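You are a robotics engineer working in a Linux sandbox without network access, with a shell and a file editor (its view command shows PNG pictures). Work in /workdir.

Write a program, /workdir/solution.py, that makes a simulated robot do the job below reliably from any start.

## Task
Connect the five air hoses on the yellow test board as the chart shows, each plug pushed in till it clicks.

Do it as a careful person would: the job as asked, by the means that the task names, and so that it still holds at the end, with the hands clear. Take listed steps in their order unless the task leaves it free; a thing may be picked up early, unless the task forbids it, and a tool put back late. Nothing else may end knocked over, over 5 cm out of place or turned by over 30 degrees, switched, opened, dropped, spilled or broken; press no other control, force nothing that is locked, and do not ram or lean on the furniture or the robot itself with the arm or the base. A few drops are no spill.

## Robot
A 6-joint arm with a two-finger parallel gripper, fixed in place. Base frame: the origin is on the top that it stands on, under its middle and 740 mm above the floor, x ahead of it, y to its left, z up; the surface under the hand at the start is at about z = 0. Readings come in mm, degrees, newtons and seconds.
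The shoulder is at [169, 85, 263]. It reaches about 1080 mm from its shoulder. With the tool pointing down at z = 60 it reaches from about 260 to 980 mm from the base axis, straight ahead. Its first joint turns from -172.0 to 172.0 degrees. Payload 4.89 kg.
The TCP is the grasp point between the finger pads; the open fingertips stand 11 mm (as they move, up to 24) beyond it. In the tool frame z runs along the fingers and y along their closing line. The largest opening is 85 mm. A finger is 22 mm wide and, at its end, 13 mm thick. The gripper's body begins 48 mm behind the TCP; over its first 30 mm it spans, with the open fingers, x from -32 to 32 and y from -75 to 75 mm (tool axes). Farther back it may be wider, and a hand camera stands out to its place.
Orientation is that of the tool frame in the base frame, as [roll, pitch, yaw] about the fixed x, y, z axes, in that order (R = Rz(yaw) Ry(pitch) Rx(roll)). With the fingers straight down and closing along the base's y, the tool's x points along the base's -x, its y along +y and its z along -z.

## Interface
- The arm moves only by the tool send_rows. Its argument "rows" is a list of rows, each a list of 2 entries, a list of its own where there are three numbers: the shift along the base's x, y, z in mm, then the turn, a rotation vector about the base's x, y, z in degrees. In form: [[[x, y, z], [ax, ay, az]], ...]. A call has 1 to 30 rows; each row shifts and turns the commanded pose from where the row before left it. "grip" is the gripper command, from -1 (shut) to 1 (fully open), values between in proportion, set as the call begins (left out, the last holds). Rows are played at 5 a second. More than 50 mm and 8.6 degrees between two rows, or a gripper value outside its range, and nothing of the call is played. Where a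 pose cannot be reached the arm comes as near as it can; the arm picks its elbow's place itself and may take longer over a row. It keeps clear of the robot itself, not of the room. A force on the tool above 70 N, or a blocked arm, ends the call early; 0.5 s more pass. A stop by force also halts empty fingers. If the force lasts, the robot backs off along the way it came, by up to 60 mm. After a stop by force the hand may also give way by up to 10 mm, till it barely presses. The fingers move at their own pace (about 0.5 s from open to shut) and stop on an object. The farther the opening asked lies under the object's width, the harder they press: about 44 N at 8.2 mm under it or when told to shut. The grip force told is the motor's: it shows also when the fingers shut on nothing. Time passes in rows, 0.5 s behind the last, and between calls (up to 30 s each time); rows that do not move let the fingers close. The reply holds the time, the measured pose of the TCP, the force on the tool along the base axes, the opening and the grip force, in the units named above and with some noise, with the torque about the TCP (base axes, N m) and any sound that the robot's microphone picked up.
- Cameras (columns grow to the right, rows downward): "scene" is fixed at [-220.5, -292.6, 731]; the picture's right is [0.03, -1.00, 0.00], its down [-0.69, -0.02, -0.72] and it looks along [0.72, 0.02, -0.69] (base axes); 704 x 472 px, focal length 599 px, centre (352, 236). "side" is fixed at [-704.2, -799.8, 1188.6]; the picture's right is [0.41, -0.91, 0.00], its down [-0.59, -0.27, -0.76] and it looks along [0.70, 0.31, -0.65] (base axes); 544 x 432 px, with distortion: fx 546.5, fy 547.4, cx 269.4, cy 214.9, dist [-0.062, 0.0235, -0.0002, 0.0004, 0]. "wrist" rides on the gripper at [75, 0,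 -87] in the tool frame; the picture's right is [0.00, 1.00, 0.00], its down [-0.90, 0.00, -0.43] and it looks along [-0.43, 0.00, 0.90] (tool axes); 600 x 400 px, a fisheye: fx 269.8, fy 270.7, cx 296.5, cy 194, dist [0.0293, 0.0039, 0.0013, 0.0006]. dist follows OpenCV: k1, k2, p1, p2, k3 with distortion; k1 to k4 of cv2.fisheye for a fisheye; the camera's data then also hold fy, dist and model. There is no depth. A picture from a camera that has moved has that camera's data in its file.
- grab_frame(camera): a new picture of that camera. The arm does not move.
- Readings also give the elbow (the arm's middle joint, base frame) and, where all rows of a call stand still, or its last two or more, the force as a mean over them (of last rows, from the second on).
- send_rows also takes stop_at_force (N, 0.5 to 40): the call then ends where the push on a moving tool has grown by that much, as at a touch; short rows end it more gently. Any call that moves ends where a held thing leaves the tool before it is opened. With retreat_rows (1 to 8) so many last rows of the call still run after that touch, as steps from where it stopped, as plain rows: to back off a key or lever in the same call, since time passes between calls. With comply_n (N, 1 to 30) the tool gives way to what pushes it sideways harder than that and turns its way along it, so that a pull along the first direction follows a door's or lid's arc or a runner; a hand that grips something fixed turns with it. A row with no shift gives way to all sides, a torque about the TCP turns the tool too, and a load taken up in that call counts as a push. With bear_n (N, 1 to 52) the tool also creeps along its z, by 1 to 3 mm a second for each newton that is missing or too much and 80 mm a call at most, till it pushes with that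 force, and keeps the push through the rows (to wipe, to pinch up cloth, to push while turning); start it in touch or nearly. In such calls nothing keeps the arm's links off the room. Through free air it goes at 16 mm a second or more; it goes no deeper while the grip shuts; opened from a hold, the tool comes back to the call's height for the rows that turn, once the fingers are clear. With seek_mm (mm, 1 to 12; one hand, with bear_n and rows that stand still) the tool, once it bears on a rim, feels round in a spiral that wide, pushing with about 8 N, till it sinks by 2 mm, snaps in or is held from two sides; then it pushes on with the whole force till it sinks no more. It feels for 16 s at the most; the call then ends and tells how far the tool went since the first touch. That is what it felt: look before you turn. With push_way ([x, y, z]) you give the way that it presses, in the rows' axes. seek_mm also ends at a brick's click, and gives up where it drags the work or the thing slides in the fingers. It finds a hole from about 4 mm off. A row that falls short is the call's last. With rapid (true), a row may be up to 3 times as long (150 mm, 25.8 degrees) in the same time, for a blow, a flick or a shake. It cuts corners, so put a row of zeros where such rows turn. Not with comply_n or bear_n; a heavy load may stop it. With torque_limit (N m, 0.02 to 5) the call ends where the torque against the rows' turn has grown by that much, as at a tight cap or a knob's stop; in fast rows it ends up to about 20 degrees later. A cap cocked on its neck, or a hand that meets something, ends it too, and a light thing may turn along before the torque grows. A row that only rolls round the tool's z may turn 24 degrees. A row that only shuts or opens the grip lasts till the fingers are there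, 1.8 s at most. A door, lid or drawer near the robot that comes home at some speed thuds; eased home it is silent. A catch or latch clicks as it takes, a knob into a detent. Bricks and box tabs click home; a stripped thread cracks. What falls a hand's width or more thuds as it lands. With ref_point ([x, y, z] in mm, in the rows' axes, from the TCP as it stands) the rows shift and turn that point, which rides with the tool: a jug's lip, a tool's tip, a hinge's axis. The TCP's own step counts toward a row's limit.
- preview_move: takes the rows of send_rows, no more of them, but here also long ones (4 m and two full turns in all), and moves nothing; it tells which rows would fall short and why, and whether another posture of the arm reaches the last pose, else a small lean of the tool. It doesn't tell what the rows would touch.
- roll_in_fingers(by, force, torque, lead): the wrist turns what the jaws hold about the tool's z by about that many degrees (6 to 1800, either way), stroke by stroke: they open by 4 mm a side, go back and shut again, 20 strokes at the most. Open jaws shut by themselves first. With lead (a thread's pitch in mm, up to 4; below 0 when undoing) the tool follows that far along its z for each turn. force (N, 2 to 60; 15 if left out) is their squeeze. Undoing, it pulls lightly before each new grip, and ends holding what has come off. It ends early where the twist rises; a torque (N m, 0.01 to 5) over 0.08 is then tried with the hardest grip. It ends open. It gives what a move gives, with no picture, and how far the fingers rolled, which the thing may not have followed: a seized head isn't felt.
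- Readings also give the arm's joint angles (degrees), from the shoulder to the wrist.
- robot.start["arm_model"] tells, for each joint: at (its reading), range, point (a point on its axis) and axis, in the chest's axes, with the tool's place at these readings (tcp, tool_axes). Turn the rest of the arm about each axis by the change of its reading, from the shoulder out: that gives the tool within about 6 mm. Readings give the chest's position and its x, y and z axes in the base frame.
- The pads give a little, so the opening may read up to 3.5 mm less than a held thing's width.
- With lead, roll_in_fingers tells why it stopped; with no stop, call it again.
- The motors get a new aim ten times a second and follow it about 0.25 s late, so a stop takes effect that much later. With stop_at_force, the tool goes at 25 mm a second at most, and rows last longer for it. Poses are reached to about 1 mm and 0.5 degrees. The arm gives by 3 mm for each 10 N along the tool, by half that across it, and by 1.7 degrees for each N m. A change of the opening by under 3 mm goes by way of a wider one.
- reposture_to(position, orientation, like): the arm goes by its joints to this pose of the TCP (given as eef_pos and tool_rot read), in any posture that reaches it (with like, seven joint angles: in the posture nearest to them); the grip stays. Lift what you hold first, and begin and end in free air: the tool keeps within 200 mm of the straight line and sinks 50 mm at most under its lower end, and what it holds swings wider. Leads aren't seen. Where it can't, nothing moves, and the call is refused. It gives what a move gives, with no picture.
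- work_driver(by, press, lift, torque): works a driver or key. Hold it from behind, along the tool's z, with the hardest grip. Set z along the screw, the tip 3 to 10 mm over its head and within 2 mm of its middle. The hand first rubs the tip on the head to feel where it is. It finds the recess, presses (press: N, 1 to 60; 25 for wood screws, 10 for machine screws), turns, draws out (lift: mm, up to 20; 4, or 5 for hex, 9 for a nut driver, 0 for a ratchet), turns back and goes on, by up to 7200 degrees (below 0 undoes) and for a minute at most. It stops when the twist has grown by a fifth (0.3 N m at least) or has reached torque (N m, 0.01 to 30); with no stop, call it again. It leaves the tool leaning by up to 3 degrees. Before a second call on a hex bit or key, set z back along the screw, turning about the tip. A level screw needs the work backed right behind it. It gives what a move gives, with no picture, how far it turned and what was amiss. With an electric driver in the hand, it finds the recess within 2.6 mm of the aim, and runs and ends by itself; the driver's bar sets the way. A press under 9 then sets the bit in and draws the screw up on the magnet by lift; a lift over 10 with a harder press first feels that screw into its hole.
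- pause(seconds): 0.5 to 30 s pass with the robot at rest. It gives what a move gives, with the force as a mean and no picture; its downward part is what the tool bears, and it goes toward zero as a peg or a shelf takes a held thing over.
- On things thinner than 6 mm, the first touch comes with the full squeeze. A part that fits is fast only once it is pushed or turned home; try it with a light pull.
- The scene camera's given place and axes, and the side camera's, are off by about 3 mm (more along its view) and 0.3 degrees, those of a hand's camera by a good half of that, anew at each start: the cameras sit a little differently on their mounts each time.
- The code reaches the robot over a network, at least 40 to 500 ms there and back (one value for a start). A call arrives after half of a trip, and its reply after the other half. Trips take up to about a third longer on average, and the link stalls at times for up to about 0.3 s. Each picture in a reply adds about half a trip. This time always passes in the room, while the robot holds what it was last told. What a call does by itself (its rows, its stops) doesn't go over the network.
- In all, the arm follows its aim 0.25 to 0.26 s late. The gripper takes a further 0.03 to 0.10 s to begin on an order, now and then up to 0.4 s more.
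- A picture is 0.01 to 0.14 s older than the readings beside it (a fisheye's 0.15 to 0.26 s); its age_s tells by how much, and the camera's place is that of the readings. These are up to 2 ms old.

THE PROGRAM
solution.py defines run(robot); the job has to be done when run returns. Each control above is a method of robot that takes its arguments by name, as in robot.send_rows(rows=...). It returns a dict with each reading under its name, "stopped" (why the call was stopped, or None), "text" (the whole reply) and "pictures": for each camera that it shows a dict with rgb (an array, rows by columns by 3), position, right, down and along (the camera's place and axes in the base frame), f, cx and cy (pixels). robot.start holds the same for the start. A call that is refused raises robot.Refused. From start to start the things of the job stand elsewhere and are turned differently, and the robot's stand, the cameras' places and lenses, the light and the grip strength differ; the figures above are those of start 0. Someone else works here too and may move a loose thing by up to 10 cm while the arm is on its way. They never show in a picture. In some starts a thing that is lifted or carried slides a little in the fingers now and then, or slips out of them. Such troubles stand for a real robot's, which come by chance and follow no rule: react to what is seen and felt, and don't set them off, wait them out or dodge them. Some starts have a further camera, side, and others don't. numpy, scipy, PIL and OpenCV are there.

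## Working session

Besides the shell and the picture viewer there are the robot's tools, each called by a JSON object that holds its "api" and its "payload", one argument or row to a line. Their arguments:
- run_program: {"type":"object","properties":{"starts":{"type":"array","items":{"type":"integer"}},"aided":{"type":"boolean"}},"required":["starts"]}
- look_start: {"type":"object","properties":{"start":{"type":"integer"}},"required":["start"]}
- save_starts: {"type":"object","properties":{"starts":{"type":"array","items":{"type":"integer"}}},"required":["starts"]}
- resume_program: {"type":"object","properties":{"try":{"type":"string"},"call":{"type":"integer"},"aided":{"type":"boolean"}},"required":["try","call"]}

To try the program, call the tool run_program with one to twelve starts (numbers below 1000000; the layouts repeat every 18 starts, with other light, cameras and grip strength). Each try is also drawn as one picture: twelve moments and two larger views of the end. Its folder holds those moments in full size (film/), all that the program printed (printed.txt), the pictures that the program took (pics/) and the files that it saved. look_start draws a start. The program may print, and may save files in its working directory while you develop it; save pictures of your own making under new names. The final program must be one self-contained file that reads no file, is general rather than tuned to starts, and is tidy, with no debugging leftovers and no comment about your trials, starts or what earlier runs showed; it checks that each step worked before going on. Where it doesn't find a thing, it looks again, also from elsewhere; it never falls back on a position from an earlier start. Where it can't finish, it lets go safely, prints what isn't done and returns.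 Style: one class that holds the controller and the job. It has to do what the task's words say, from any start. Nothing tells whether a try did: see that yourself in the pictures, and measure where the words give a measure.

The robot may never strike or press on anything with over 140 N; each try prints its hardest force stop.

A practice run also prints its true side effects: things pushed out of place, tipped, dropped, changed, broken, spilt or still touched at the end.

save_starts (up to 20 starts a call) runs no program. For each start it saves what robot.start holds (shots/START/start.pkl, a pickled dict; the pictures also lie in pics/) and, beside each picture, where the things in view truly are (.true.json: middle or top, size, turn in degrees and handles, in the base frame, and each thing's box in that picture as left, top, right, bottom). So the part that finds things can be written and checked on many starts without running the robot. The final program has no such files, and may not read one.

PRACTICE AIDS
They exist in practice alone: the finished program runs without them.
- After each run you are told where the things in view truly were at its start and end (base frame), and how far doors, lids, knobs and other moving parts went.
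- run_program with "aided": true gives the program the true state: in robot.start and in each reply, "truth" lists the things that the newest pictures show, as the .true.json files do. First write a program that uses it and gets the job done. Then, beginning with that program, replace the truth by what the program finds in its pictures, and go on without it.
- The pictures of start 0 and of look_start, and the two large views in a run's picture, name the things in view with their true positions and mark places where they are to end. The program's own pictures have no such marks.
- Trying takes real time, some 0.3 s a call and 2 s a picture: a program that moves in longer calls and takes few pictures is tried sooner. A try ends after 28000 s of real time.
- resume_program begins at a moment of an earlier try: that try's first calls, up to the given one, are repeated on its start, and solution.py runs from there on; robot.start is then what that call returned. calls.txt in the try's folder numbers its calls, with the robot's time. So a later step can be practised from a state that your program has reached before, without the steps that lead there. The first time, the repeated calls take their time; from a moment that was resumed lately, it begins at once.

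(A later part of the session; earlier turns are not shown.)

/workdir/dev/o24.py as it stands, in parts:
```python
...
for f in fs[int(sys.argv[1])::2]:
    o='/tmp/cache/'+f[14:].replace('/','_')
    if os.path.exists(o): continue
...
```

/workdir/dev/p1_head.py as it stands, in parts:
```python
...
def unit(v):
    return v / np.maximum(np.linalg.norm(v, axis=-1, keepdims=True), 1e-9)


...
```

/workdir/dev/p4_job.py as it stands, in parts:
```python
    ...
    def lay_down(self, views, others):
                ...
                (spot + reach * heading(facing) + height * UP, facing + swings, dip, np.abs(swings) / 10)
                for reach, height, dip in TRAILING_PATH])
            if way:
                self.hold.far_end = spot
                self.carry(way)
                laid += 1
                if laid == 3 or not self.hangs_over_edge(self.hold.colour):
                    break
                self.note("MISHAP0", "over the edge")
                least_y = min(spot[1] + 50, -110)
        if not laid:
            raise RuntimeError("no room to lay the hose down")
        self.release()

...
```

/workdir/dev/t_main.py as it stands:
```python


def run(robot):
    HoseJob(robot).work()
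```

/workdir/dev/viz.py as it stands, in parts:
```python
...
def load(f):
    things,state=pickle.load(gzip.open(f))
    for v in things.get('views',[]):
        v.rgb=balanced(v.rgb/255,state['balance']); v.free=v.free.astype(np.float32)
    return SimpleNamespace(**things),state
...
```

```bash
cd /workdir/dev; sleep 330; ls /tmp/cache | wc -l; cat > o26.py <<'E'
from viz import *
import os,re
runs=sorted({f.split('_k')[0] for f in os.listdir('/tmp/cache')})
for run in runs:
    fs=sorted(f for f in os.listdir('/tmp/cache') if f.startswith(run+'_k'))
    L=open(f'/workdir/runs/{run}/log.txt').read().split('\n')
    for f,g in zip(fs,fs[1:]):
        t0,t1=int(f.split('_k')[1][:4]),int(g.split('_k')[1][:4])
        ev=[l for l in L if l and t0<=int(l[1:l.index(']')])<t1]
        ch=[l for l in ev if ' CHOSE ' in l]
        if not ch or not any(' hold ' in l for l in ev): continue
        c=ch[0].split()[2]; aside='aside' in ch[0]
        pl=[l for l in ev if ' plug [' in l][0]; P=np.array(eval(re.search(r'plug (\[[^\]]*\])',pl)[1]))
        p0,l0,s0,C=pickle.load(open('/tmp/cache/'+f,'rb')); p1,l1,s1,_=pickle.load(open('/tmp/cache/'+g,'rb'))
        if c not in l0: continue
        a=l0[c]; far=a[-1] if np.linalg.norm(a[0]-P)<np.linalg.norm(a[-1]-P) else a[0]
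        out=[]
        for o in l0:
            if o==c: continue
            ups=[x for x in C if x.lower==c and x.upper==o]
            if o in l1:
                b0,b1=l0[o],l1[o]
                if np.linalg.norm(b0[0]-b1[0])+np.linalg.norm(b0[-1]-b1[-1])>np.linalg.norm(b0[0]-b1[-1])+np.linalg.norm(b0[-1]-b1[0]): b1=b1[::-1]
                mv=np.linalg.norm(b0-b1,axis=1).max(); s=f"moved {mv:.0f} y[{b0[:,1].min():.0f},{b0[:,1].max():.0f}]->[{b1[:,1].min():.0f},{b1[:,1].max():.0f}]"
            else: mv=999; s='GONE'
            if ups:
                x=ups[0]; i=np.linalg.norm(l0[o]-x.place,axis=1).argmin(); d=unit(l0[o][min(i+4,68)]-l0[o][max(i-4,0)])
                v=far-x.place
                out.append(f"{o[0]} ON TOP at{i*5} drag {np.linalg.norm(v):.0f} side {abs(np.cross(d,v)[2]):.0f} fary {far[1]:.0f}: {s}")
            elif mv>45: out.append(f"{o[0]} {s}")
        if out: print(run,t0,c,'aside' if aside else '',' | '.join(out))
E
python3 o26.py
```

```text
181
014_start10 413 green  o moved 100 y[-182,-133]->[-192,-105]
016_start3 35 blue  y ON TOP at215 drag 178 side 95 fary -113: moved 83 y[-180,-146]->[-146,-107]
017_start0 174 green  r ON TOP at120 drag 145 side 68 fary -114: moved 69 y[-154,-65]->[-163,-107]
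017_start2 123 red  g ON TOP at160 drag 208 side 61 fary -55: moved 84 y[-140,-101]->[-86,-74] | b ON TOP at135 drag 69 side 18 fary -55: moved 9 y[-132,-55]->[-123,-57]
017_start2 269 yellow  g ON TOP at315 drag 108 side 23 fary -61: moved 24 y[-86,-75]->[-83,-61]
017_start2 420 blue  g ON TOP at30 drag 194 side 19 fary -57: moved 18 y[-83,-61]->[-92,-52] | o ON TOP at330 drag 265 side 120 fary -57: moved 101 y[-155,-98]->[-69,-47]
018_start4 447 yellow  g ON TOP at130 drag 64 side 22 fary -114: moved 51 y[-166,-89]->[-168,-136]
019_start1 169 green  b moved 56 y[-218,-190]->[-217,-137]
019_start11 290 orange  b moved 59 y[-212,-202]->[-208,-145]
019_start6 36 yellow  g ON TOP at195 drag 65 side 39 fary -156: moved 33 y[-252,-89]->[-233,-79]
019_start7 292 red  g ON TOP at175 drag 76 side 35 fary -82: moved 16 y[-120,-59]->[-121,-60]
019_start7 347 red  g ON TOP at195 drag 85 side 27 fary -82: moved 60 y[-121,-60]->[-73,-55]
019_start7 556 orange aside b ON TOP at85 drag 60 side 17 fary -230: moved 43 y[-236,-199]->[-249,-199]
019_start9 34 yellow  o ON TOP at120 drag 261 side 96 fary -160: moved 74 y[-245,-182]->[-191,-168] | r GONE
020_start0 504 red  y ON TOP at255 drag 60 side 23 fary -66: moved 32 y[-217,-38]->[-225,-54]
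020_start1 175 red  y ON TOP at265 drag 63 side 46 fary -63: moved 38 y[-166,-32]->[-169,-21]
020_start6 36 yellow  g ON TOP at150 drag 62 side 37 fary -155: moved 78 y[-256,-89]->[-182,-78]
021_start14 231 orange aside y ON TOP at55 drag 117 side 89 fary -211: GONE | b ON TOP at40 drag 106 side 31 fary -211: moved 35 y[-194,-158]->[-229,-166]
021_start15 164 red  g ON TOP at285 drag 254 side 207 fary 79: moved 228 y[-125,-109]->[-108,91]
021_start15 566 yellow  b ON TOP at295 drag 41 side 10 fary -135: moved 34 y[-147,-97]->[-130,-99]
021_start16 189 blue  o ON TOP at185 drag 131 side 65 fary -213: moved 56 y[-261,-132]->[-264,-173]
021_start16 456 yellow  g ON TOP at200 drag 197 side 71 fary -66: moved 130 y[-162,-97]->[-82,-32] | o ON TOP at210 drag 240 side 117 fary -66: moved 127 y[-171,-119]->[-99,-48]
021_start16 601 green  o ON TOP at190 drag 99 side 26 fary -81: moved 43 y[-99,-48]->[-60,-41]
021_start17 34 blue aside y ON TOP at130 drag 233 side 180 fary -129: moved 123 y[-248,-91]->[-131,-103]
021_start17 191 yellow  r ON TOP at110 drag 120 side 71 fary -103: moved 79 y[-179,-65]->[-104,-67]
021_start17 330 red  g ON TOP at265 drag 133 side 70 fary -67: moved 72 y[-121,-66]->[-71,-59]
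021_start17 678 blue  g ON TOP at335 drag 168 side 61 fary -169: moved 46 y[-247,-163]->[-247,-173]
021_start8 467 yellow  g ON TOP at50 drag 11 side 6 fary -143: moved 53 y[-157,-112]->[-114,-103] | o ON TOP at65 drag 22 side 8 fary -143: moved 53 y[-162,-146]->[-160,-95]
021_start8 614 green aside o ON TOP at50 drag 43 side 14 fary -107: moved 41 y[-160,-95]->[-168,-131]
021_start9 233 yellow  o ON TOP at225 drag 72 side 35 fary -236: moved 26 y[-237,-185]->[-243,-205]
```

```bash
cd /workdir/dev; cat > o27.py <<'E'
from viz import *
import os,re
runs=sorted({f.split('_k')[0] for f in os.listdir('/tmp/cache')})
for run in runs:
    if int(run[:3])<19: continue
    fs=sorted(f for f in os.listdir('/tmp/cache') if f.startswith(run+'_k'))
    L=open(f'/workdir/runs/{run}/log.txt').read().split('\n')
    for f,g in zip(fs,fs[1:]):
        t0,t1=int(f.split('_k')[1][:4]),int(g.split('_k')[1][:4])
        ev=[l for l in L if l and t0<=int(l[1:l.index(']')])<t1]
        ch=[l for l in ev if ' CHOSE ' in l]; la=[l for l in ev if ' lane ' in l]
        if not ch or not la: continue
        c=ch[0].split()[2]
        p1,l1,s1,_=pickle.load(open('/tmp/cache/'+g,'rb'))
        print(run,t0,c,[l.split('lane')[1] for l in la][-2:],'EDGE'*sum('over the edge' in l for l in ev),[(p.centre[:2].round().astype(int).tolist(),int(p.angles[0])) for p in p1.get(c,[])])
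E
python3 o27.py; grep -n "edge" ../runs/021_start17/log.txt; ls ../runs/021_start17/pics | grep scene.png | tr '\n' ' '; grep grab ../runs/021_start17/calls.txt | wc -l
```

```text
019_start7 556 orange [' 2.21 [151.28, -88.46, 4.0] 190']  [([101, -108], 6), ([-274, -165], 188)]
019_start7 627 orange [' 2.21 [201.28, -88.46, 4.0] 190']  [([123, -104], 5), ([-252, -166], 189)]
019_start9 568 blue [' 2.21 [301.28, -88.46, 4.0] 190', ' 2.38 [155.0, -95.0, 4.0] 180'] EDGEEDGE [([101, -106], 356), ([-278, -95], 178)]
019_start9 653 blue [' 2.21 [301.28, -88.46, 4.0] 190', ' 2.38 [155.0, -95.0, 4.0] 180'] EDGEEDGE [([102, -89], 0), ([-276, -97], 179)]
020_start11 32 yellow [' 2.21 [101.28, -88.46, 4.0] 190']  [([51, -98], 8), ([-322, -165], 190)]
021_start12 32 blue [' 4.56 [101.28, -124.46, 4.0] 190']  [([45, -114], 14), ([-325, -198], 191)]
021_start12 91 blue [' 4.24 [101.28, -124.46, 4.0] 190']  [([52, -143], 7), ([-324, -199], 189)]
021_start14 231 orange [' 2.71 [351.28, -88.46, 4.0] 190']  [([-71, -163], 184), ([306, -177], 350)]
021_start14 517 green [' 2.38 [155.0, -95.0, 4.0] 180']  [([103, -79], 1), ([-275, -95], 179)]
021_start14 575 green [' 2.38 [105.0, -95.0, 4.0] 180']  [([52, -85], 0), ([-327, -96], 180)]
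021_start14 633 orange [' 2.21 [301.28, -88.46, 4.0] 190']  [([-122, -161], 187), ([253, -104], 7)]
021_start15 42 orange [' 10.47 [401.28, -112.46, 4.0] 190']  [([-22, -187], 184), ([356, -148], 2)]
021_start15 104 orange [' 10.48 [401.28, -112.46, 4.0] 190']  [([-20, -191], 188), ([347, -100], 13)]
021_start15 317 yellow [' 2.21 [151.28, -88.46, 4.0] 190']  [([101, -97], 8), ([-273, -161], 188)]
021_start15 375 yellow [' 2.21 [201.28, -88.46, 4.0] 190']  [([156, -146], 357), ([-223, -162], 186)]
021_start15 432 blue [' 2.38 [205.0, -95.0, 4.0] 180']  [([152, -126], 351), ([-225, -95], 176)]
021_start15 503 blue [' 2.38 [205.0, -95.0, 4.0] 180']  [([148, -152], 348), ([-226, -95], 174)]
021_start16 340 green [' 3.31 [151.28, -88.46, 4.0] 190']  [([99, -94], 8), ([-274, -165], 190)]
021_start16 404 orange [' 6.63 [251.28, -100.46, 4.0] 190']  [([-171, -175], 190), ([204, -116], 8)]
021_start17 34 blue [' 4.96 [351.28, -136.46, 4.0] 190', ' 7.93 [401.28, -100.46, 4.0] 190'] EDGEEDGE [([-23, -174], 184), ([355, -181], 352)]
021_start17 108 blue [' 5.7 [401.28, -112.46, 4.0] 190', ' 10.17 [301.28, -100.46, 4.0] 190'] EDGEEDGE [([-123, -174], 186), ([254, -170], 354)]
021_start17 461 orange [' 2.21 [101.28, -88.46, 4.0] 190']  [([55, -150], 355), ([-324, -161], 185)]
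021_start17 522 orange [' 2.24 [101.28, -88.46, 4.0] 190']  [([48, -79], 11), ([-322, -163], 189)]
021_start17 573 green [' 4.61 [405.0, -131.0, 4.0] 180']  [([-25, -133], 180), ([355, -125], 0)]
021_start17 627 green [' 4.79 [151.28, -172.46, 4.0] 190']  [([92, -157], 14), ([-275, -252], 192)]
021_start8 346 orange [' 4.41 [201.28, -88.46, 4.0] 190']  [([155, -112], 2), ([-221, -164], 190)]
021_start8 409 orange [' 3.79 [201.28, -88.46, 4.0] 190']  [([155, -145], 0), ([-222, -162], 182)]
021_start8 614 green [' 2.38 [105.0, -95.0, 4.0] 180']  [([54, -98], 358), ([-325, -95], 178)]
021_start8 670 green [' 2.38 [105.0, -95.0, 4.0] 180']  [([53, -92], 0), ([-326, -95], 179)]
10:[79] MISHAP0 over the edge
13:[95] MISHAP0 over the edge
21:[147] MISHAP0 over the edge
24:[163] MISHAP0 over the edge
000_scene.png 049_scene.png 055_scene.png 084_scene.png 089_scene.png 122_scene.png 161_scene.png 185_scene.png 223_scene.png 248_scene.png 273_scene.png 299_scene.png 324_scene.png 349_scene.png 387_scene.png 411_scene.png 449_scene.png 472_scene.png 510_scene.png 138
```

```bash
cd /workdir/dev; wc -l p*.py t_main.py; cat p1_head.py
```

```text
  344 p1_head.py
  285 p2_vision.py
  332 p3_ctrl.py
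  784 p4_job.py
    4 t_main.py
 1749 total
"""Connect the five air hoses on the yellow test board as the air plan chart shows.

Lengths are in mm, angles in degrees. Once the board is found, all places are in its frame: the origin lies
on the table under valve 3, x runs toward the lift cylinder, y toward the chart and z up.
"""
from contextlib import contextmanager
from itertools import combinations, product
from types import SimpleNamespace

import cv2
import numpy as np
from scipy.ndimage import gaussian_filter1d, median_filter, minimum_filter1d
from scipy.optimize import least_squares
from scipy.spatial.distance import cdist
from scipy.spatial.transform import Rotation

UP = np.array([0.0, 0.0, 1.0])
MOST_STEPS, MOST_SETBACKS = 60, 12

# The chart: which hose joins which valve to which port.
PLAN = {
    "yellow": ("valve 3", "VACUUM"),
    "green": ("valve 1", "SWING A"),
    "orange": ("valve 2", "SWING B"),
    "red": ("valve 4", "LIFT UP"),
    "blue": ("valve 5", "LIFT DOWN"),
}
# A connected hose is in the hand's way at the sockets of these others, so they come first.
COMES_AFTER = {"yellow": (), "green": ("yellow",), "orange": ("yellow", "green"), "red": (), "blue": ("red",)}
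HUES = {"red": (-16, 11), "orange": (12, 30), "yellow": (33, 72), "green": (100, 170), "blue": (204, 230)}

# The board: the mouths of its sockets, and its solid parts as lowest and highest corners.
SOCKETS = {name: np.array(place, float) for name, place in {
    "valve 1": (-80, 0, 52), "valve 2": (-40, 0, 52), "valve 3": (0, 0, 52), "valve 4": (40, 0, 52),
    "valve 5": (80, 0, 52), "SWING A": (-285, 59, 58), "SWING B": (-235, 59, 58), "VACUUM": (-150, 69, 48),
    "LIFT UP": (170, 59, 58), "LIFT DOWN": (275, 59, 58)}.items()}
BOARD_PARTS = np.array([
    [(-330, -47, 0), (330, 103, 6)], [(-110, -41, 0), (110, 49, 14)], [(-96, -38, 0), (96, 48, 44)],
    [(-310, 22, 0), (-210, 88, 50)], [(-210, 45, 0), (-190, 65, 38)], [(-174, 31, 0), (-126, 91, 40)],
    [(-126, 60, 0), (-88, 78, 32)], [(146, 24, 0), (299, 88, 50)], [(299, 50, 0), (330, 62, 34)]], float)
# The robot's own plate and the mast on it, in the base frame.
ROBOT_PLATE = np.array([(-120, -208, 0), (153, 140, 101)], float)
ROBOT_MAST, MAST_RADIUS = np.array([-80.0, -168.0]), 40.0

# A plug, along its axis from the middle of its square body toward the tip.
BODY_HALF = np.array([10.0, 7.0, 7.0])
TIP, TAIL = 23.0, -20.0
# How high over its socket's mouth a seated plug has the middle of its body, and that of its metal collar.
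SEATED, COLLAR = 11.0, 26.7
# The tip's end, and how far from a socket's axis it is when it touches the socket's outside.
TIP_LEVER, TOUCH_GAP = 21.0, 10.8
HOSE_RADIUS, HOSE_LENGTH = 3.2, 340.0
# The free end of a hose hangs so far behind a plug that dips so much, and rests so far from a seated plug.
HANG_REACH, HANG_DIP, LANDING_REACH = 160.0, 48.0, 265.0
# Seen from that plug it lies on one of these bearings, and drifts by one of these parts of the plug's turn.
BEARINGS, DRIFTS = np.arange(153.0, 394.0, 6.0), np.array([0.1, 0.3, 0.5, 0.7])
# To lay a hose down, its plug follows this path (reach, height, dip), which keeps the free end trailing.
TRAIL = 60.0
TRAILING_PATH = ((220, 255, 38), (305, 195, 28), (370, 130, 18), (410, 70, 9), (430, 16, 0))

# The hand: the reach of the fingertips, the opening for a pick, and balls (x, y, z, radius) round its body.
FINGER_REACH, FINGER_HALF_WIDTH, FINGER_THICK = 24.3, 11.0, 13.0
PICK_OPENING, BACK_OFF = 26.0, 55.0
SLANTS = (42.0, 49.0, 35.0, 56.0)
HAND_BALLS = np.array([
    (0, 27, -28, 17), (0, -27, -28, 17), (0, 61, -42, 16), (0, -61, -42, 16), (0, 58, -68, 18), (0, -58, -68, 18),
    (0, 25, -65, 24), (0, -25, -65, 24), (0, 0, -75, 32), (0, 0, -105, 39), (0, 0, -135, 40), (0, 0, -165, 41),
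    (0, 0, -200, 45), (0, 0, -242, 52), (0, 0, -270, 48), (85, 0, -100, 20), (55, 0, -114, 10),
    (-40, 0, -100, 25)], float)


def unit(v):
    return v / np.maximum(np.linalg.norm(v, axis=-1, keepdims=True), 1e-9)


def heading(azimuth, dip=0.0):
    """The unit vector at this azimuth that dips so far below the level."""
    a, d = np.radians(azimuth), np.radians(dip)
    return np.stack(np.broadcast_arrays(np.cos(a) * np.cos(d), np.sin(a) * np.cos(d), -np.sin(d)), -1)


def azimuth_of(v):
    return np.degrees(np.arctan2(v[..., 1], v[..., 0]))


def dip_of(v):
    return np.degrees(np.arctan2(-v[2], np.hypot(v[0], v[1])))


def wrap(angle):
    return (angle + 180.0) % 360.0 - 180.0


def turn(axis, angle):
    return Rotation.from_rotvec(np.asarray(axis, float) * angle, degrees=True).as_matrix()


def tool_axes(azimuth, tilt):
    """Tool axes as columns: the camera on the side of the azimuth, the fingers swung toward it by the tilt."""
    x, z = heading(azimuth, -tilt), heading(azimuth, 90.0 - tilt)
    return np.stack([x, np.cross(z, x), z], -1)


def box_distance(points, box):
    """Signed distance of points from an upright box."""
    beyond = np.maximum(box[0] - points, points - box[1])
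    return np.linalg.norm(np.maximum(beyond, 0), axis=-1) + np.minimum(beyond.max(-1), 0)


def ramp(value, low, high):
    return np.clip((value - low) / (high - low), 0, 1)


def spread(*options):
    """All combinations of some options, one array for each."""
    return np.array(list(product(*options)), float).T


def usual_hold(slant):
    """How a plug sits in fingers that slant so much against it."""
    axis, back = heading(0, slant - 90), heading(0, slant)
    return SimpleNamespace(place=FINGER_REACH * UP - 5 * axis + 2 * back, slant=slant)


def corrected_hold(hold, offset, lean):
    """The hold of an upright plug whose tip stands farther toward the hand, and which leans so much that way."""
    shift = (offset - TIP_LEVER * np.sin(np.radians(lean))) * tool_axes(0, -hold.slant)[0]
    return SimpleNamespace(**{**vars(hold), "place": hold.place + shift, "slant": hold.slant + lean})


def held_pose(hold, centre, azimuth, dip):
    """The tool pose that has a held plug at this place, dipping so far, the camera toward the azimuth."""
    rotation = tool_axes(azimuth, 90 - hold.slant - dip)
    return centre - rotation @ hold.place, rotation


def socket_pose(hold, socket, azimuth, depth):
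    """The tool pose that has a held plug upright, its tip so deep in a socket."""
    return held_pose(hold, SOCKETS[socket] + (TIP - depth) * UP, azimuth, 90.0)


def hanging_place(spot, facing, height):
    """Where to hold a plug so that the other end of its hose hangs over a spot."""
    return spot * (1, 1, 0) + HANG_REACH * heading(facing) + np.multiply.outer(height, UP)


def landing_spot(socket, bearing):
    return SOCKETS[socket] * (1, 1, 0) + LANDING_REACH * heading(bearing)


def bearing_of(socket, place):
    return wrap(azimuth_of(place - SOCKETS[socket]) - 270) + 270


def drifted(socket, bearing, turns):
    """The bearings to which a free plug may slide as the other is turned over a socket; the board's edge stops it."""
    angle = np.degrees(np.arcsin((SOCKETS[socket][1] - BOARD_PARTS[0, 0, 1] + 10) / LANDING_REACH))
    stops = np.array([180 + angle, 360 - angle])
    at_board = np.abs(landing_spot(socket, stops)[:, 0]) < BOARD_PARTS[0, 1, 0]
    return np.clip(bearing + np.multiply.outer(turns, DRIFTS), *np.where(at_board, stops, BEARINGS[[0, -1]]))


def crowding(azimuth, trailing):
    """The cost of having the hand on the side to which the held hose trails."""
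    return np.maximum(85 - np.abs(wrap(azimuth - trailing)), 0) ** 2 / 200


def turning_cost(angle):
    """The cost of turning a plug so far that it drags the free end of its hose along."""
    return np.maximum(np.abs(angle) - 60, 0) ** 2 / 300


def hose_bow(socket, plug, axis):
    """Points along a hose that rises from a socket and bows over to a plug with this middle and axis."""
    start, end = SOCKETS[socket] + (SEATED - TAIL) * UP, plug + TAIL * axis
    t = np.linspace(0, 1, 24)[:, None]
    for handle in range(40, 260, 5):
        curve = ((1 - t) ** 3 * start + 3 * t * (1 - t) ** 2 * (start + handle * UP)
                 + 3 * t * t * (1 - t) * (end - handle * axis) + t ** 3 * end)
        if np.linalg.norm(np.diff(curve, axis=0), axis=1).sum() >= HOSE_LENGTH:
            break
    return curve


def hose_curtain(bow):
    """Points in and under a bow, where the hand could hook it, and how far the hose may stray from each."""
    top = bow[1::2]
    points = np.concatenate([top - drop * UP for drop in (0, 35, 70)])
    stray = np.tile(0.15 * np.maximum(top[:, 2] - 90, 0), 3)
    wanted = (points[:, 2] > 85) | (np.arange(len(points)) < len(top))
    return points[wanted], stray[wanted]


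def finger_points(opening, step=8.0):
    """Points in the outer ends of both fingers, in the tool frame."""
    def span(start, end):
        return np.linspace(start, end, 1 + int(np.ceil(abs(end - start) / step)))

    return np.array([(x, side * y, z) for side in (-1, 1) for y in span(opening / 2, opening / 2 + FINGER_THICK)
                     for x in span(-FINGER_HALF_WIDTH, FINGER_HALF_WIDTH) for z in span(FINGER_REACH, 1.0)])


def balanced(rgb, balance):
    """Take a colour cast out of a picture; overexposed values have none."""
    return np.ascontiguousarray(rgb * (balance - (balance - 1) * ramp(rgb, 0.7, 1)), np.float32)


def make_view(picture, balance=1.0):
    """A picture, with its colours balanced, and its camera in the base frame."""
    u, _, v = np.linalg.svd(np.array([picture["right"], picture["down"], picture["along"]], float))
    return SimpleNamespace(
        rgb=balanced(picture["rgb"] / 255, balance),
        position=np.array(picture["position"], float), axes=u @ v,
        focal=np.array([picture["f"], picture.get("fy", picture["f"])], float),
        centre=np.array([picture["cx"], picture["cy"]], float), fisheye=picture.get("model") == "fisheye",
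        dist=np.array(picture.get("dist", [0.0] * 5), float), colours={},
        free=np.ones(picture["rgb"].shape[:2], np.float32))


def placed_view(view, origin, axes, mount):
    """The view in another frame, with the camera's mounting error (shift and turn) taken out."""
    position = view.position + mount[:3] @ view.axes
    return SimpleNamespace(**{**vars(view), "position": (position - origin) @ axes,
                              "axes": turn(mount[3:], 1.0) @ view.axes @ axes})


def project(view, points):
    q = (np.asarray(points, float) - view.position) @ view.axes.T
    k = view.dist
    if view.fisheye:
        r = np.maximum(np.hypot(q[..., 0], q[..., 1]), 1e-9)
        angle = np.arctan2(r, q[..., 2])
        s = angle * angle
        gain = angle * (1 + s * (k[0] + s * (k[1] + s * (k[2] + s * k[3])))) / r
    else:
        depth = np.maximum(q[..., 2], 1e-3)
        s = np.minimum((q[..., 0] ** 2 + q[..., 1] ** 2) / depth ** 2, 1.0)
        gain = (1 + s * (k[0] + s * (k[1] + s * k[4]))) / depth
    return q[..., :2] * gain[..., None] * view.focal + view.centre


def sight_line(view, points):
    return unit(np.asarray(points, float) - view.position)


def sample(view, image, points):
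    """The values of an image of this view where the points appear; 0 outside it."""
    uv = np.clip(project(view, points), -9999, 9999).astype(np.float32)
    flat = uv.reshape(-1, 2)
    grid = np.concatenate([flat, np.zeros((-len(flat) % 1024, 2), np.float32)]).reshape(-1, 1024, 2)
    values = cv2.remap(image, grid, None, cv2.INTER_LINEAR)
    return values.reshape(-1, *image.shape[2:])[:len(flat)].reshape(uv.shape[:-1] + image.shape[2:])


def level_grid(x_range, y_range, z, step):
    x, y = np.meshgrid(np.arange(*x_range, step), np.arange(*y_range, step))
    return np.stack([x, y, np.full(x.shape, float(z))], -1)


def hue_map(view, hues, pale=0.25, full=0.45):
    """For each pixel, from 0 to 1, how clearly it has a hue in this range. Glare makes warm hues yellower."""
    if "hsv" not in view.colours:
        hue, saturation, value = cv2.split(cv2.cvtColor(view.rgb, cv2.COLOR_RGB2HSV))
        glare = np.maximum(view.rgb.min(2) - 0.25, 0) * ramp(value, 0.75, 0.97)
        view.colours["hsv"] = hue - 40 * glare * (hue < 90), saturation, value
    hue, saturation, value = view.colours["hsv"]
    inside = (hues[1] - hues[0]) / 2 - np.abs(wrap(hue - (hues[0] + hues[1]) / 2))
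    return (ramp(inside, -2, 2) * ramp(saturation, pale, full) * ramp(value, 0.08, 0.2)).astype(np.float32)


def spot_kernel(core, ring, step):
    """A filter that gives the mean over a disc less the mean over a ring round it."""
    half = int(np.ceil(ring[1] / step))
    r = np.hypot(*np.meshgrid(*[np.arange(-half, half + 1) * step] * 2))
    disc, band = ramp(core - r, -step, step), ramp(np.minimum(r - ring[0], ring[1] - r), -step, step)
    return (disc / disc.sum() - band / band.sum()).astype(np.float32)


def find_yellow_board(views, ruled_out):
    """The rough middle and direction (either way round) of the board, and how well it showed."""
    step = 10.0
    grid = level_grid((-1300, 1300), (-1300, 1300), 5, step)
    possible = np.hypot(grid[..., 0], grid[..., 1]) < 880
    for place in ruled_out:
        possible &= np.linalg.norm(grid - place, axis=-1) > 150
    yellow = sum(sample(view, cv2.blur(hue_map(view, (32, 64)) * view.free, (3, 3)), grid) for view in views)
    x, y = np.meshgrid(*[np.arange(-40, 41) * step] * 2)
    half = (BOARD_PARTS[0, 1] - BOARD_PARTS[0, 0]) / 2
    best = (0.0, None, None)
    for yaw in range(0, 180, 3):
        c, s, _ = heading(yaw)
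        out = np.maximum(np.abs(x * c + y * s) - half[0], np.abs(y * c - x * s) - half[1])
        kernel = ((out < 0) * 1.0 - (out >= 0) * (out < 40) * 0.5) / (out < 0).sum()
        score = cv2.filter2D(yellow, -1, kernel.astype(np.float32)) * possible
        peak = np.unravel_index(score.argmax(), score.shape)
        if score[peak] > best[0]:
            best = (float(score[peak]), grid[peak] * (1, 1, 0), float(yaw))
    return best


def match_sockets(view, middle, yaw):
    """Slide the pattern of the ten sockets over the blue spots in a view: score, origin and yaw."""
    step, reach = 1.5, 80
    blue = hue_map(view, (195, 226), 0.12, 0.35)
    kernel = spot_kernel(6.5, (9.5, 13), step)
    spots = {}
    for z in {place[2] for place in SOCKETS.values()}:
        grid = level_grid((-480, 480), (-480, 480), z, step) + middle
        spots[z] = np.clip(cv2.filter2D(sample(view, blue, grid), -1, kernel), 0, 0.5)
    best = (0.0, None, None)
    for guess in np.add.outer([yaw, yaw + 180], np.arange(-10, 10.1, 0.4)).ravel():
        axes = turn(UP, guess)
        total = 0
        for place in SOCKETS.values():
            column, row = np.round(((axes @ place)[:2] + 480) / step).astype(int)
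            total = total + spots[place[2]][row - reach:row + reach + 1, column - reach:column + reach + 1]
        row, column = np.unravel_index(total.argmax(), total.shape)
        if total[row, column] > best[0]:
            best = (float(total[row, column]), middle + np.array([column - reach, row - reach, 0]) * step, guess)
    return best


def find_bore(view, mouth):
    """The pixel of the dark bore in the blue ring of the socket near this place, or None."""
    step = 0.25
    grid = level_grid((-12, 12.1), (-12, 12.1), 0, step)
    if sample(view, view.free, mouth + grid[::16, ::16]).min() < 0.5:
        return None
    rgb = sample(view, view.rgb, mouth + grid)
    blueness = (rgb[..., 2] - rgb[..., 0]) / (rgb[..., 2] + rgb[..., 0] + 0.08)
    score = cv2.filter2D(blueness, -1, -spot_kernel(3.2, (4.3, 6.0), step))
    score[np.hypot(grid[..., 0], grid[..., 1]) > 5.5] = 0
    if score.max() < 0.1:
        return None
    weight = np.maximum(score - 0.85 * score.max(), 0)
    return project(view, mouth + (grid * weight[..., None]).sum((0, 1)) / weight.sum())


def free_pixels(view, opening):
    """1 where the hand camera sees past the hand and its lens's rim."""
    rows, columns = np.indices(view.rgb.shape[:2])
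    right, down = (columns - view.centre[0]) / view.focal[0], (rows - view.centre[1]) / view.focal[1]
    hand = (down > 0.33) | ((down > 0.06) & (np.abs(right) < 0.11 + 0.0042 * opening + 0.55 * (down - 0.06)))
    return ((np.hypot(right, down) < 1.08) & ~hand).astype(np.float32)
```

```bash
cd /workdir/dev; cat p2_vision.py
```

```text
def pixel_rays(view, pixels):
    """Unit sight lines through pixels of the fisheye."""
    xy = (np.asarray(pixels, float) - view.centre) / view.focal
    radius = np.maximum(np.linalg.norm(xy, axis=-1, keepdims=True), 1e-9)
    angle, k = radius, view.dist
    for _ in range(4):
        s = angle * angle
        angle = radius / (1 + s * (k[0] + s * (k[1] + s * (k[2] + s * k[3]))))
    return np.concatenate([xy / radius * np.sin(angle), np.cos(angle)], -1) @ view.axes


def board_pixels(view):
    """1 where the view shows the board, whose yellow is that of the yellow hose."""
    if "board" not in view.colours:
        rays = pixel_rays(view, np.indices(view.free.shape)[::-1].transpose(1, 2, 0))
        places = view.position + rays * ((view.position[2] - 5) / np.maximum(-rays[..., 2:], 1e-3))
        view.colours["board"] = (box_distance(places, BOARD_PARTS[0]) < 3).astype(np.float32)
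    return view.colours["board"]


def colour_map(view, colour):
    """For each pixel, from 0 to 1, how clearly it has a hose's colour."""
    if colour not in view.colours:
        view.colours[colour] = hue_map(view, HUES[colour], 0.17, 0.35)
    return view.colours[colour]


def telling_pixels(view, colour):
    """1 where a hose of this colour would stand out if it were there."""
    return view.free * (1 - board_pixels(view)) if colour == "yellow" else view.free


def presence(views, colour, points):
    """For each point, from 0 to 1, how surely a hose of this colour is there: all views must agree."""
    least, seen = np.ones(points.shape[:-1]), np.zeros(points.shape[:-1], bool)
    for view in views:
        telling = sample(view, telling_pixels(view, colour), points) > 0.9
        least = np.where(telling, np.minimum(least, sample(view, colour_map(view, colour), points)), least)
        seen |= telling
    return least * seen


def touched_volume(views, colour, centre, points):
    """For each set of points near a place: how many lie in, or just over, a hose of this colour."""
    step, low = 2.0, np.r_[centre[:2] - 44, max(centre[2] - 20, 3)]
    shape = np.array([45, 45, 20])
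    taken = presence(views, colour, low + step * np.indices(shape).transpose(1, 2, 3, 0)) > 0.5
    cells = np.clip(np.round((points - 2 * UP - low) / step).astype(int), 0, shape - 1)
    return taken[cells[..., 0], cells[..., 1], cells[..., 2]].sum(-1)


def find_table_edge(views):
    """The y at which the table's colour ends in front of the board."""
    grid = level_grid((-200, 200), (-420, -120), 0, 3)
    colours = np.concatenate([sample(view, view.rgb, grid) for view in views], 1)
    seen = np.concatenate([sample(view, view.free, grid) > 0.99 for view in views], 1)
    shown = seen.sum(1) > 60
    rows = [np.median(row[valid], 0) for row, valid in zip(colours[shown], seen[shown])]
    rows = median_filter(rows, (13, 1), mode="nearest")
    tints = rows / (rows.mean(1, keepdims=True) + 1e-3)
    jumps = np.linalg.norm(tints[2:] - tints[:-2], axis=1) + np.linalg.norm(rows[2:] - rows[:-2], axis=1)
    return float(grid[shown, 0, 1][1 + jumps.argmax()])


def hangs_down(views, plug, edge):
    """Whether the hose of this plug comes to the table's front edge too soon to end there."""
    strip = level_grid((-450, 500), (edge + 5, edge + 20), 0, 2.0)
    found = np.max([presence(views, plug.colour, strip + z * UP) for z in (3, 9, 15)], 0) > 0.6
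    reach = np.linalg.norm(strip - plug.centre, axis=-1)
    return bool((found & (reach > 70) & (reach < HOSE_LENGTH - 20)).any(1).all())


def body_rays(view, colour):
    """Sight lines to the patches of a colour that are as thick and as short as a plug's body."""
    mask = (colour_map(view, colour) * telling_pixels(view, colour) > 0.5).astype(np.uint8)
    for outline in cv2.findContours(mask, cv2.RETR_CCOMP, cv2.CHAIN_APPROX_NONE)[0]:
        if cv2.contourArea(outline) < 150:
            cv2.drawContours(mask, [outline], -1, 1, -1)
    depth = cv2.distanceTransform(mask, cv2.DIST_L2, cv2.DIST_MASK_PRECISE)
    peaks = np.argwhere((depth == cv2.dilate(depth, np.ones((7, 7)))) & (depth > 1.9))
    scales = (view.position[2] - 15) / np.maximum(-pixel_rays(view, peaks[:, ::-1])[:, 2], 0.05) / view.focal[0]
    margin, middles = 60, set()
    padded = np.pad(depth, margin)
    for (row, column), scale in zip(peaks, scales):
        patch = padded[row:row + 2 * margin + 1, column:column + 2 * margin + 1]
        if 5.0 < depth[row, column] * scale < 13:
            labels = cv2.connectedComponents((patch > 0.75 * depth[row, column]).astype(np.uint8))[1]
            core = labels == labels[margin, margin]
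            pixels = np.argwhere(core)[:, ::-1] + (column - margin, row - margin)
            if patch[core].max() == depth[row, column] and np.ptp(pixels, axis=0).max() * scale < 22:
                middles.add(tuple(pixels.mean(0)))
    return [pixel_rays(view, middle) for middle in sorted(middles)]


def body_shift(view, colour, centre, axis):
    """How far a plug lies along its axis from where it is thought to be, and how well it shows (up to 1)."""
    step = 0.25
    sight = sight_line(view, centre)
    across = unit(np.cross(sight, axis))
    face = centre + BODY_HALF[1] * np.cross(across, axis)
    points = face + np.arange(-29, 29.1, step)[:, None, None] * axis + np.array([-1.5, 0, 1.5])[:, None] * across
    profile = 2 * sample(view, colour_map(view, colour), points).mean(1) - 1
    pattern = np.where(np.abs(np.arange(-16, 16.1, step)) < BODY_HALF[0] + 0.4, 1.0, -1.0)
    scores = np.correlate(profile, pattern) / len(pattern)
    shifts = np.arange(-13, 13.1, step)
    return shifts[scores > scores.max() - 0.02].mean() + 1.5 * np.tan(np.arcsin(sight @ axis)), scores.max()


def collar_rise(view, colour, mouth):
    """How far the plug in a socket stands above its seat, by its bare collar, and how well that shows (up to 1)."""
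    step = 0.2
    front = unit((view.position - mouth) * (1, 1, 0))
    heights, sides = np.arange(-13, 23.1, step)[:, None, None], np.arange(-5, 5.1, step)[:, None]
    points = mouth + 4 * front + (COLLAR + heights) * UP + sides * np.cross(UP, front)
    image = 2 * sample(view, colour_map(view, colour), points) - 1
    pattern = np.outer(np.where(np.abs(np.arange(-9, 9.1, step)) < 4, -1, 1), np.ones(15)).astype(np.float32)
    scores = cv2.matchTemplate(image, pattern, cv2.TM_CCORR) / pattern.size
    rows = np.nonzero(scores > scores.max() - 0.06)[0]
    return step * rows.mean() - 4, scores.max()


def length_on_board(views, colour):
    """How long a stretch of a hose lies on the board and its parts."""
    step = 2.0
    grid = level_grid((-320, 320), (-25, 100), 0, step)
    for low, high in BOARD_PARTS:
        grid[((grid >= low) & (grid <= high))[..., :2].all(-1), 2] = high[2]
    found = np.max([presence(views, colour, grid + rise * UP) for rise in (3, 10, 17, 24, 31)], 0) > 0.6
    for mouth in SOCKETS.values():
        found &= np.linalg.norm((grid - mouth)[..., :2], axis=-1) > 14
    patches = cv2.connectedComponentsWithStats(found.astype(np.uint8))[2][1:]
    return step * np.hypot(patches[:, 2], patches[:, 3]).max(initial=0)


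def plug_axes(azimuth, dip, roll):
    """A plug's axes as columns: toward its tip, then across its flats."""
    return Rotation.from_euler("ZYX", [azimuth, dip, roll], degrees=True).as_matrix()


def ray_gap(rays, offset, axes, half):
    """How far sight lines pass outside a box whose middle lies at this offset from the eye."""
    normals = unit(np.cross((rays @ axes)[:, None], np.eye(3)))
    return (np.abs(normals @ (offset @ axes)) - np.abs(normals) @ half).max(1)


def plug_gaps(view, rays, v):
    """For a plug's middle and angles: how far sight lines pass its body, its stub of hose and its metal parts."""
    axes = plug_axes(*v[3:6])

    def rod(start, end, radius):
        offset = v[:3] + axes[:, 0] * (start + end) / 2 - view.position
        return ray_gap(rays, offset, axes, np.array([(end - start) / 2 - radius, 0, 0])) - radius

    return (ray_gap(rays, v[:3] - view.position, axes, BODY_HALF - 2) - 2, rod(TAIL - 22, TAIL, HOSE_RADIUS),
            rod(TAIL, TIP, 4.0))


def plug_pixels(view, colour, v):
    """The pixels round a plug that tell of its outline: their sight lines, their colour and their size."""
    scale = np.linalg.norm(v[:3] - view.position) / view.focal[0]
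    reach = np.arange(-int(36 / scale), int(36 / scale) + 1, max(1, int(0.7 / scale)))
    pixels = np.round(project(view, v[:3])).astype(int) + np.stack(np.meshgrid(reach, reach), -1).reshape(-1, 2)
    pixels = pixels[((pixels >= 0) & (pixels < view.free.shape[::-1])).all(1)]
    at = (pixels[:, 1], pixels[:, 0])
    rays = pixel_rays(view, pixels)
    body, stub, metal = plug_gaps(view, rays, v)
    hidden = sum(colour_map(view, other)[at] for other in HUES if other not in (colour, "yellow")) > 0.3
    from_middle = np.linalg.norm(np.cross(rays, v[:3] - view.position), axis=1)
    stub_end = np.linalg.norm(np.cross(sight_line(view, v[:3]), plug_axes(*v[3:6])[:, 0])) * (12 - TAIL)
    useful = (body < 5) | ((np.minimum(stub, metal) < 4) & (from_middle < stub_end))
    useful &= (telling_pixels(view, colour)[at] > 0.5) & ~hidden & ~((metal < 0.5) & (body < 1))
    return rays[useful], colour_map(view, colour)[at][useful], scale


def aim_plug(views, colour, centre):
    """The azimuth and dip in which a plug points, from where its hose shows."""
    angles = np.array(list(product(range(0, 360, 5), range(-24, 85, 6))), float)
    points = centre + heading(*angles.T)[:, None] * np.array([-23, -27, -31, -35, -15, 17])[:, None]
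    weights = np.array([1, 1, 1, 0.5, -0.7, -0.7])
    score = sum(sample(view, cv2.blur(colour_map(view, colour), (3, 3)), points) @ weights for view in views)
    return angles[score.argmax()]


def fit_plug(views, colour, centre, angles=None):
    """Lay a plug's outline over its colour in several views."""
    views = [view for view in views if sample(view, view.free, centre) > 0.5]
    if len(views) < 2:
        return None
    v = np.r_[centre, np.r_[aim_plug(views, colour, centre), 0] if angles is None else angles, 0]
    for _ in range(3):
        patches = [plug_pixels(view, colour, v) for view in views]

        def misfits(change):
            w = v + change
            gaps = [np.minimum(*plug_gaps(view, rays, w)[:2]) - w[6] for view, (rays, _, _) in zip(views, patches)]
            return [(1 - np.tanh(gap / (0.3 + 0.6 * scale))) / 2 - seen
                    for gap, (_, seen, scale) in zip(gaps, patches)]

        def residuals(change):
            return np.concatenate(misfits(change) + [(v + change)[5:] / (25, 0.5), change[:5] / 30])

        change = least_squares(residuals, np.zeros(7), x_scale=[1, 1, 1, 5, 5, 10, 0.5], max_nfev=8, ftol=1e-3).x
        errors = [np.sqrt(np.mean(error ** 2)) if len(error) > 20 else 1.0 for error in misfits(change)]
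        v = v + change
    axis = heading(*v[3:5])
    behind = v[:3] + axis * np.arange(TAIL - 16, TAIL - 3, 2.0)[:, None]
    stub = np.mean([sample(view, colour_map(view, colour), behind) for view in views])
    sound = max(errors) < 0.3 and abs(v[6]) < 2 and stub > 0.4
    return SimpleNamespace(colour=colour, centre=v[:3], angles=v[3:6], axis=axis, sound=sound, errors=errors, grow=v[6], stub=stub)


def find_plugs(views, colour):
    """The loose plugs of a colour that show in at least two views."""
    sightings = [(view, ray) for view in views for ray in body_rays(view, colour)]
    places = []
    for (first, a), (second, b) in combinations(sightings, 2):
        if first is second or a @ b > 0.99:
            continue
        s, t = np.linalg.lstsq(np.stack([a, -b], 1), second.position - first.position, rcond=None)[0]
        near, far = first.position + s * a, second.position + t * b
        place = (near + far) / 2
        fixed = (any(np.hypot(*(place - mouth)[:2]) < 10 for mouth in SOCKETS.values())
                 or box_distance(place, BOARD_PARTS.transpose(1, 0, 2)).min() < 2)
        if np.linalg.norm(near - far) < 5 and 1 < place[2] < 75 and place[1] < 105 and not fixed:
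            places.append((a @ b, place))
    plugs, tried = [], []
    for _, place in sorted(places, key=lambda entry: entry[0]):
        if all(np.linalg.norm(place - other) > 10 for other in tried):
            tried.append(place)
            plug = fit_plug(views, colour, place)
            if plug and plug.sound and all(np.linalg.norm(plug.centre - other.centre) > 10 for other in plugs):
                plugs.append(plug)
    return plugs


def trace_hose(views, plug, edge):
    """Points 5 mm apart along the hose of a plug: of many ways, the one that keeps best to its colour."""
    ridges = [cv2.GaussianBlur(cv2.morphologyEx(colour_map(view, plug.colour), cv2.MORPH_TOPHAT, np.ones((13, 13))),
                               (0, 0), 1.2) for view in views]
    bends = spread((0, 4, -4, 9, -9, 16, -16), (0, 7, -7, 16, -16)).T
    paths, angles, scores = (plug.centre + TAIL * plug.axis)[None, None], (plug.angles[:2] * (1, -1))[None], np.zeros(1)
    for _ in range(int(HOSE_LENGTH / 5)):
        parents = np.repeat(np.arange(len(paths)), len(bends))
        angles = (angles[:, None] + bends).reshape(-1, 2)
        points = paths[parents, -1] + 5 * heading(angles[:, 0] + 180, angles[:, 1])
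        sunk = (points[:, 2] < HOSE_RADIUS) & (points[:, 1] > edge)
        points[sunk, 2], angles[sunk, 1] = HOSE_RADIUS, 0
        seen = np.array([sample(view, view.free, points) for view in views])
        shown = np.array([sample(view, ridge, points) for view, ridge in zip(views, ridges)])
        scores = scores[parents] + ((shown * seen).sum(0) / (seen.sum(0) + 0.5)) ** 2
        scores -= np.tile((bends ** 2).sum(1) / 1500, len(paths)) + np.abs(points[:, 2]) / 600 + (angles[:, 1] / 100) ** 2
        order = np.argsort(-scores)
        cells = np.round(np.c_[points / (2, 2, 4), angles / (8, 20)])[order]
        kept = order[np.sort(np.unique(cells, axis=0, return_index=True)[1])[:250]]
        paths = np.concatenate([paths[parents[kept]], points[kept, None]], 1)
        angles, scores = angles[kept], scores[kept]
    return paths[0], scores[0] / paths.shape[1]


def weakest_show(views, colour, stretch):
    """How well a hose shows, up to 1, at the spot of a stretch where it is most hidden."""
    side = unit(np.cross(stretch[-1] - stretch[0], UP))
    line = np.concatenate([np.linspace(start, end, 5) for start, end in zip(stretch, stretch[1:])])
    points = line[:, None] + np.arange(-1.5, 1.6, 0.5)[:, None] * side
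    shows = [sample(view, colour_map(view, colour), points).max(1).min() for view in views
             if sample(view, view.free, line).min() > 0.9]
    return np.mean(shows) if shows else 0.0


def find_crossings(views, lines):
    """The places where one hose lies on another."""
    crossings = []
    for (first, a), (second, b) in combinations(lines.items(), 2):
        gaps = cdist(a[:, :2], b[:, :2])
        count, labels = cv2.connectedComponents((gaps < 6).astype(np.uint8))
        for label in range(1, count):
            i, j = np.nonzero(labels == label)
            stretches = a[max(i.min() - 1, 0):i.max() + 2], b[max(j.min() - 1, 0):j.max() + 2]
            lead = weakest_show(views, first, stretches[0]) - weakest_show(views, second, stretches[1])
            if gaps[i, j].min() < 3.8:
                upper, lower = (first, second) if lead + (a[i, 2].mean() - b[j, 2].mean()) / 15 > 0 else (second, first)
                crossings.append(SimpleNamespace(upper=upper, lower=lower, place=a[i].mean(0), votes=(round(abs(float(lead)), 1), round(float((a[i, 2].mean() - b[j, 2].mean()) * np.sign(lead))))))
    return crossings
```

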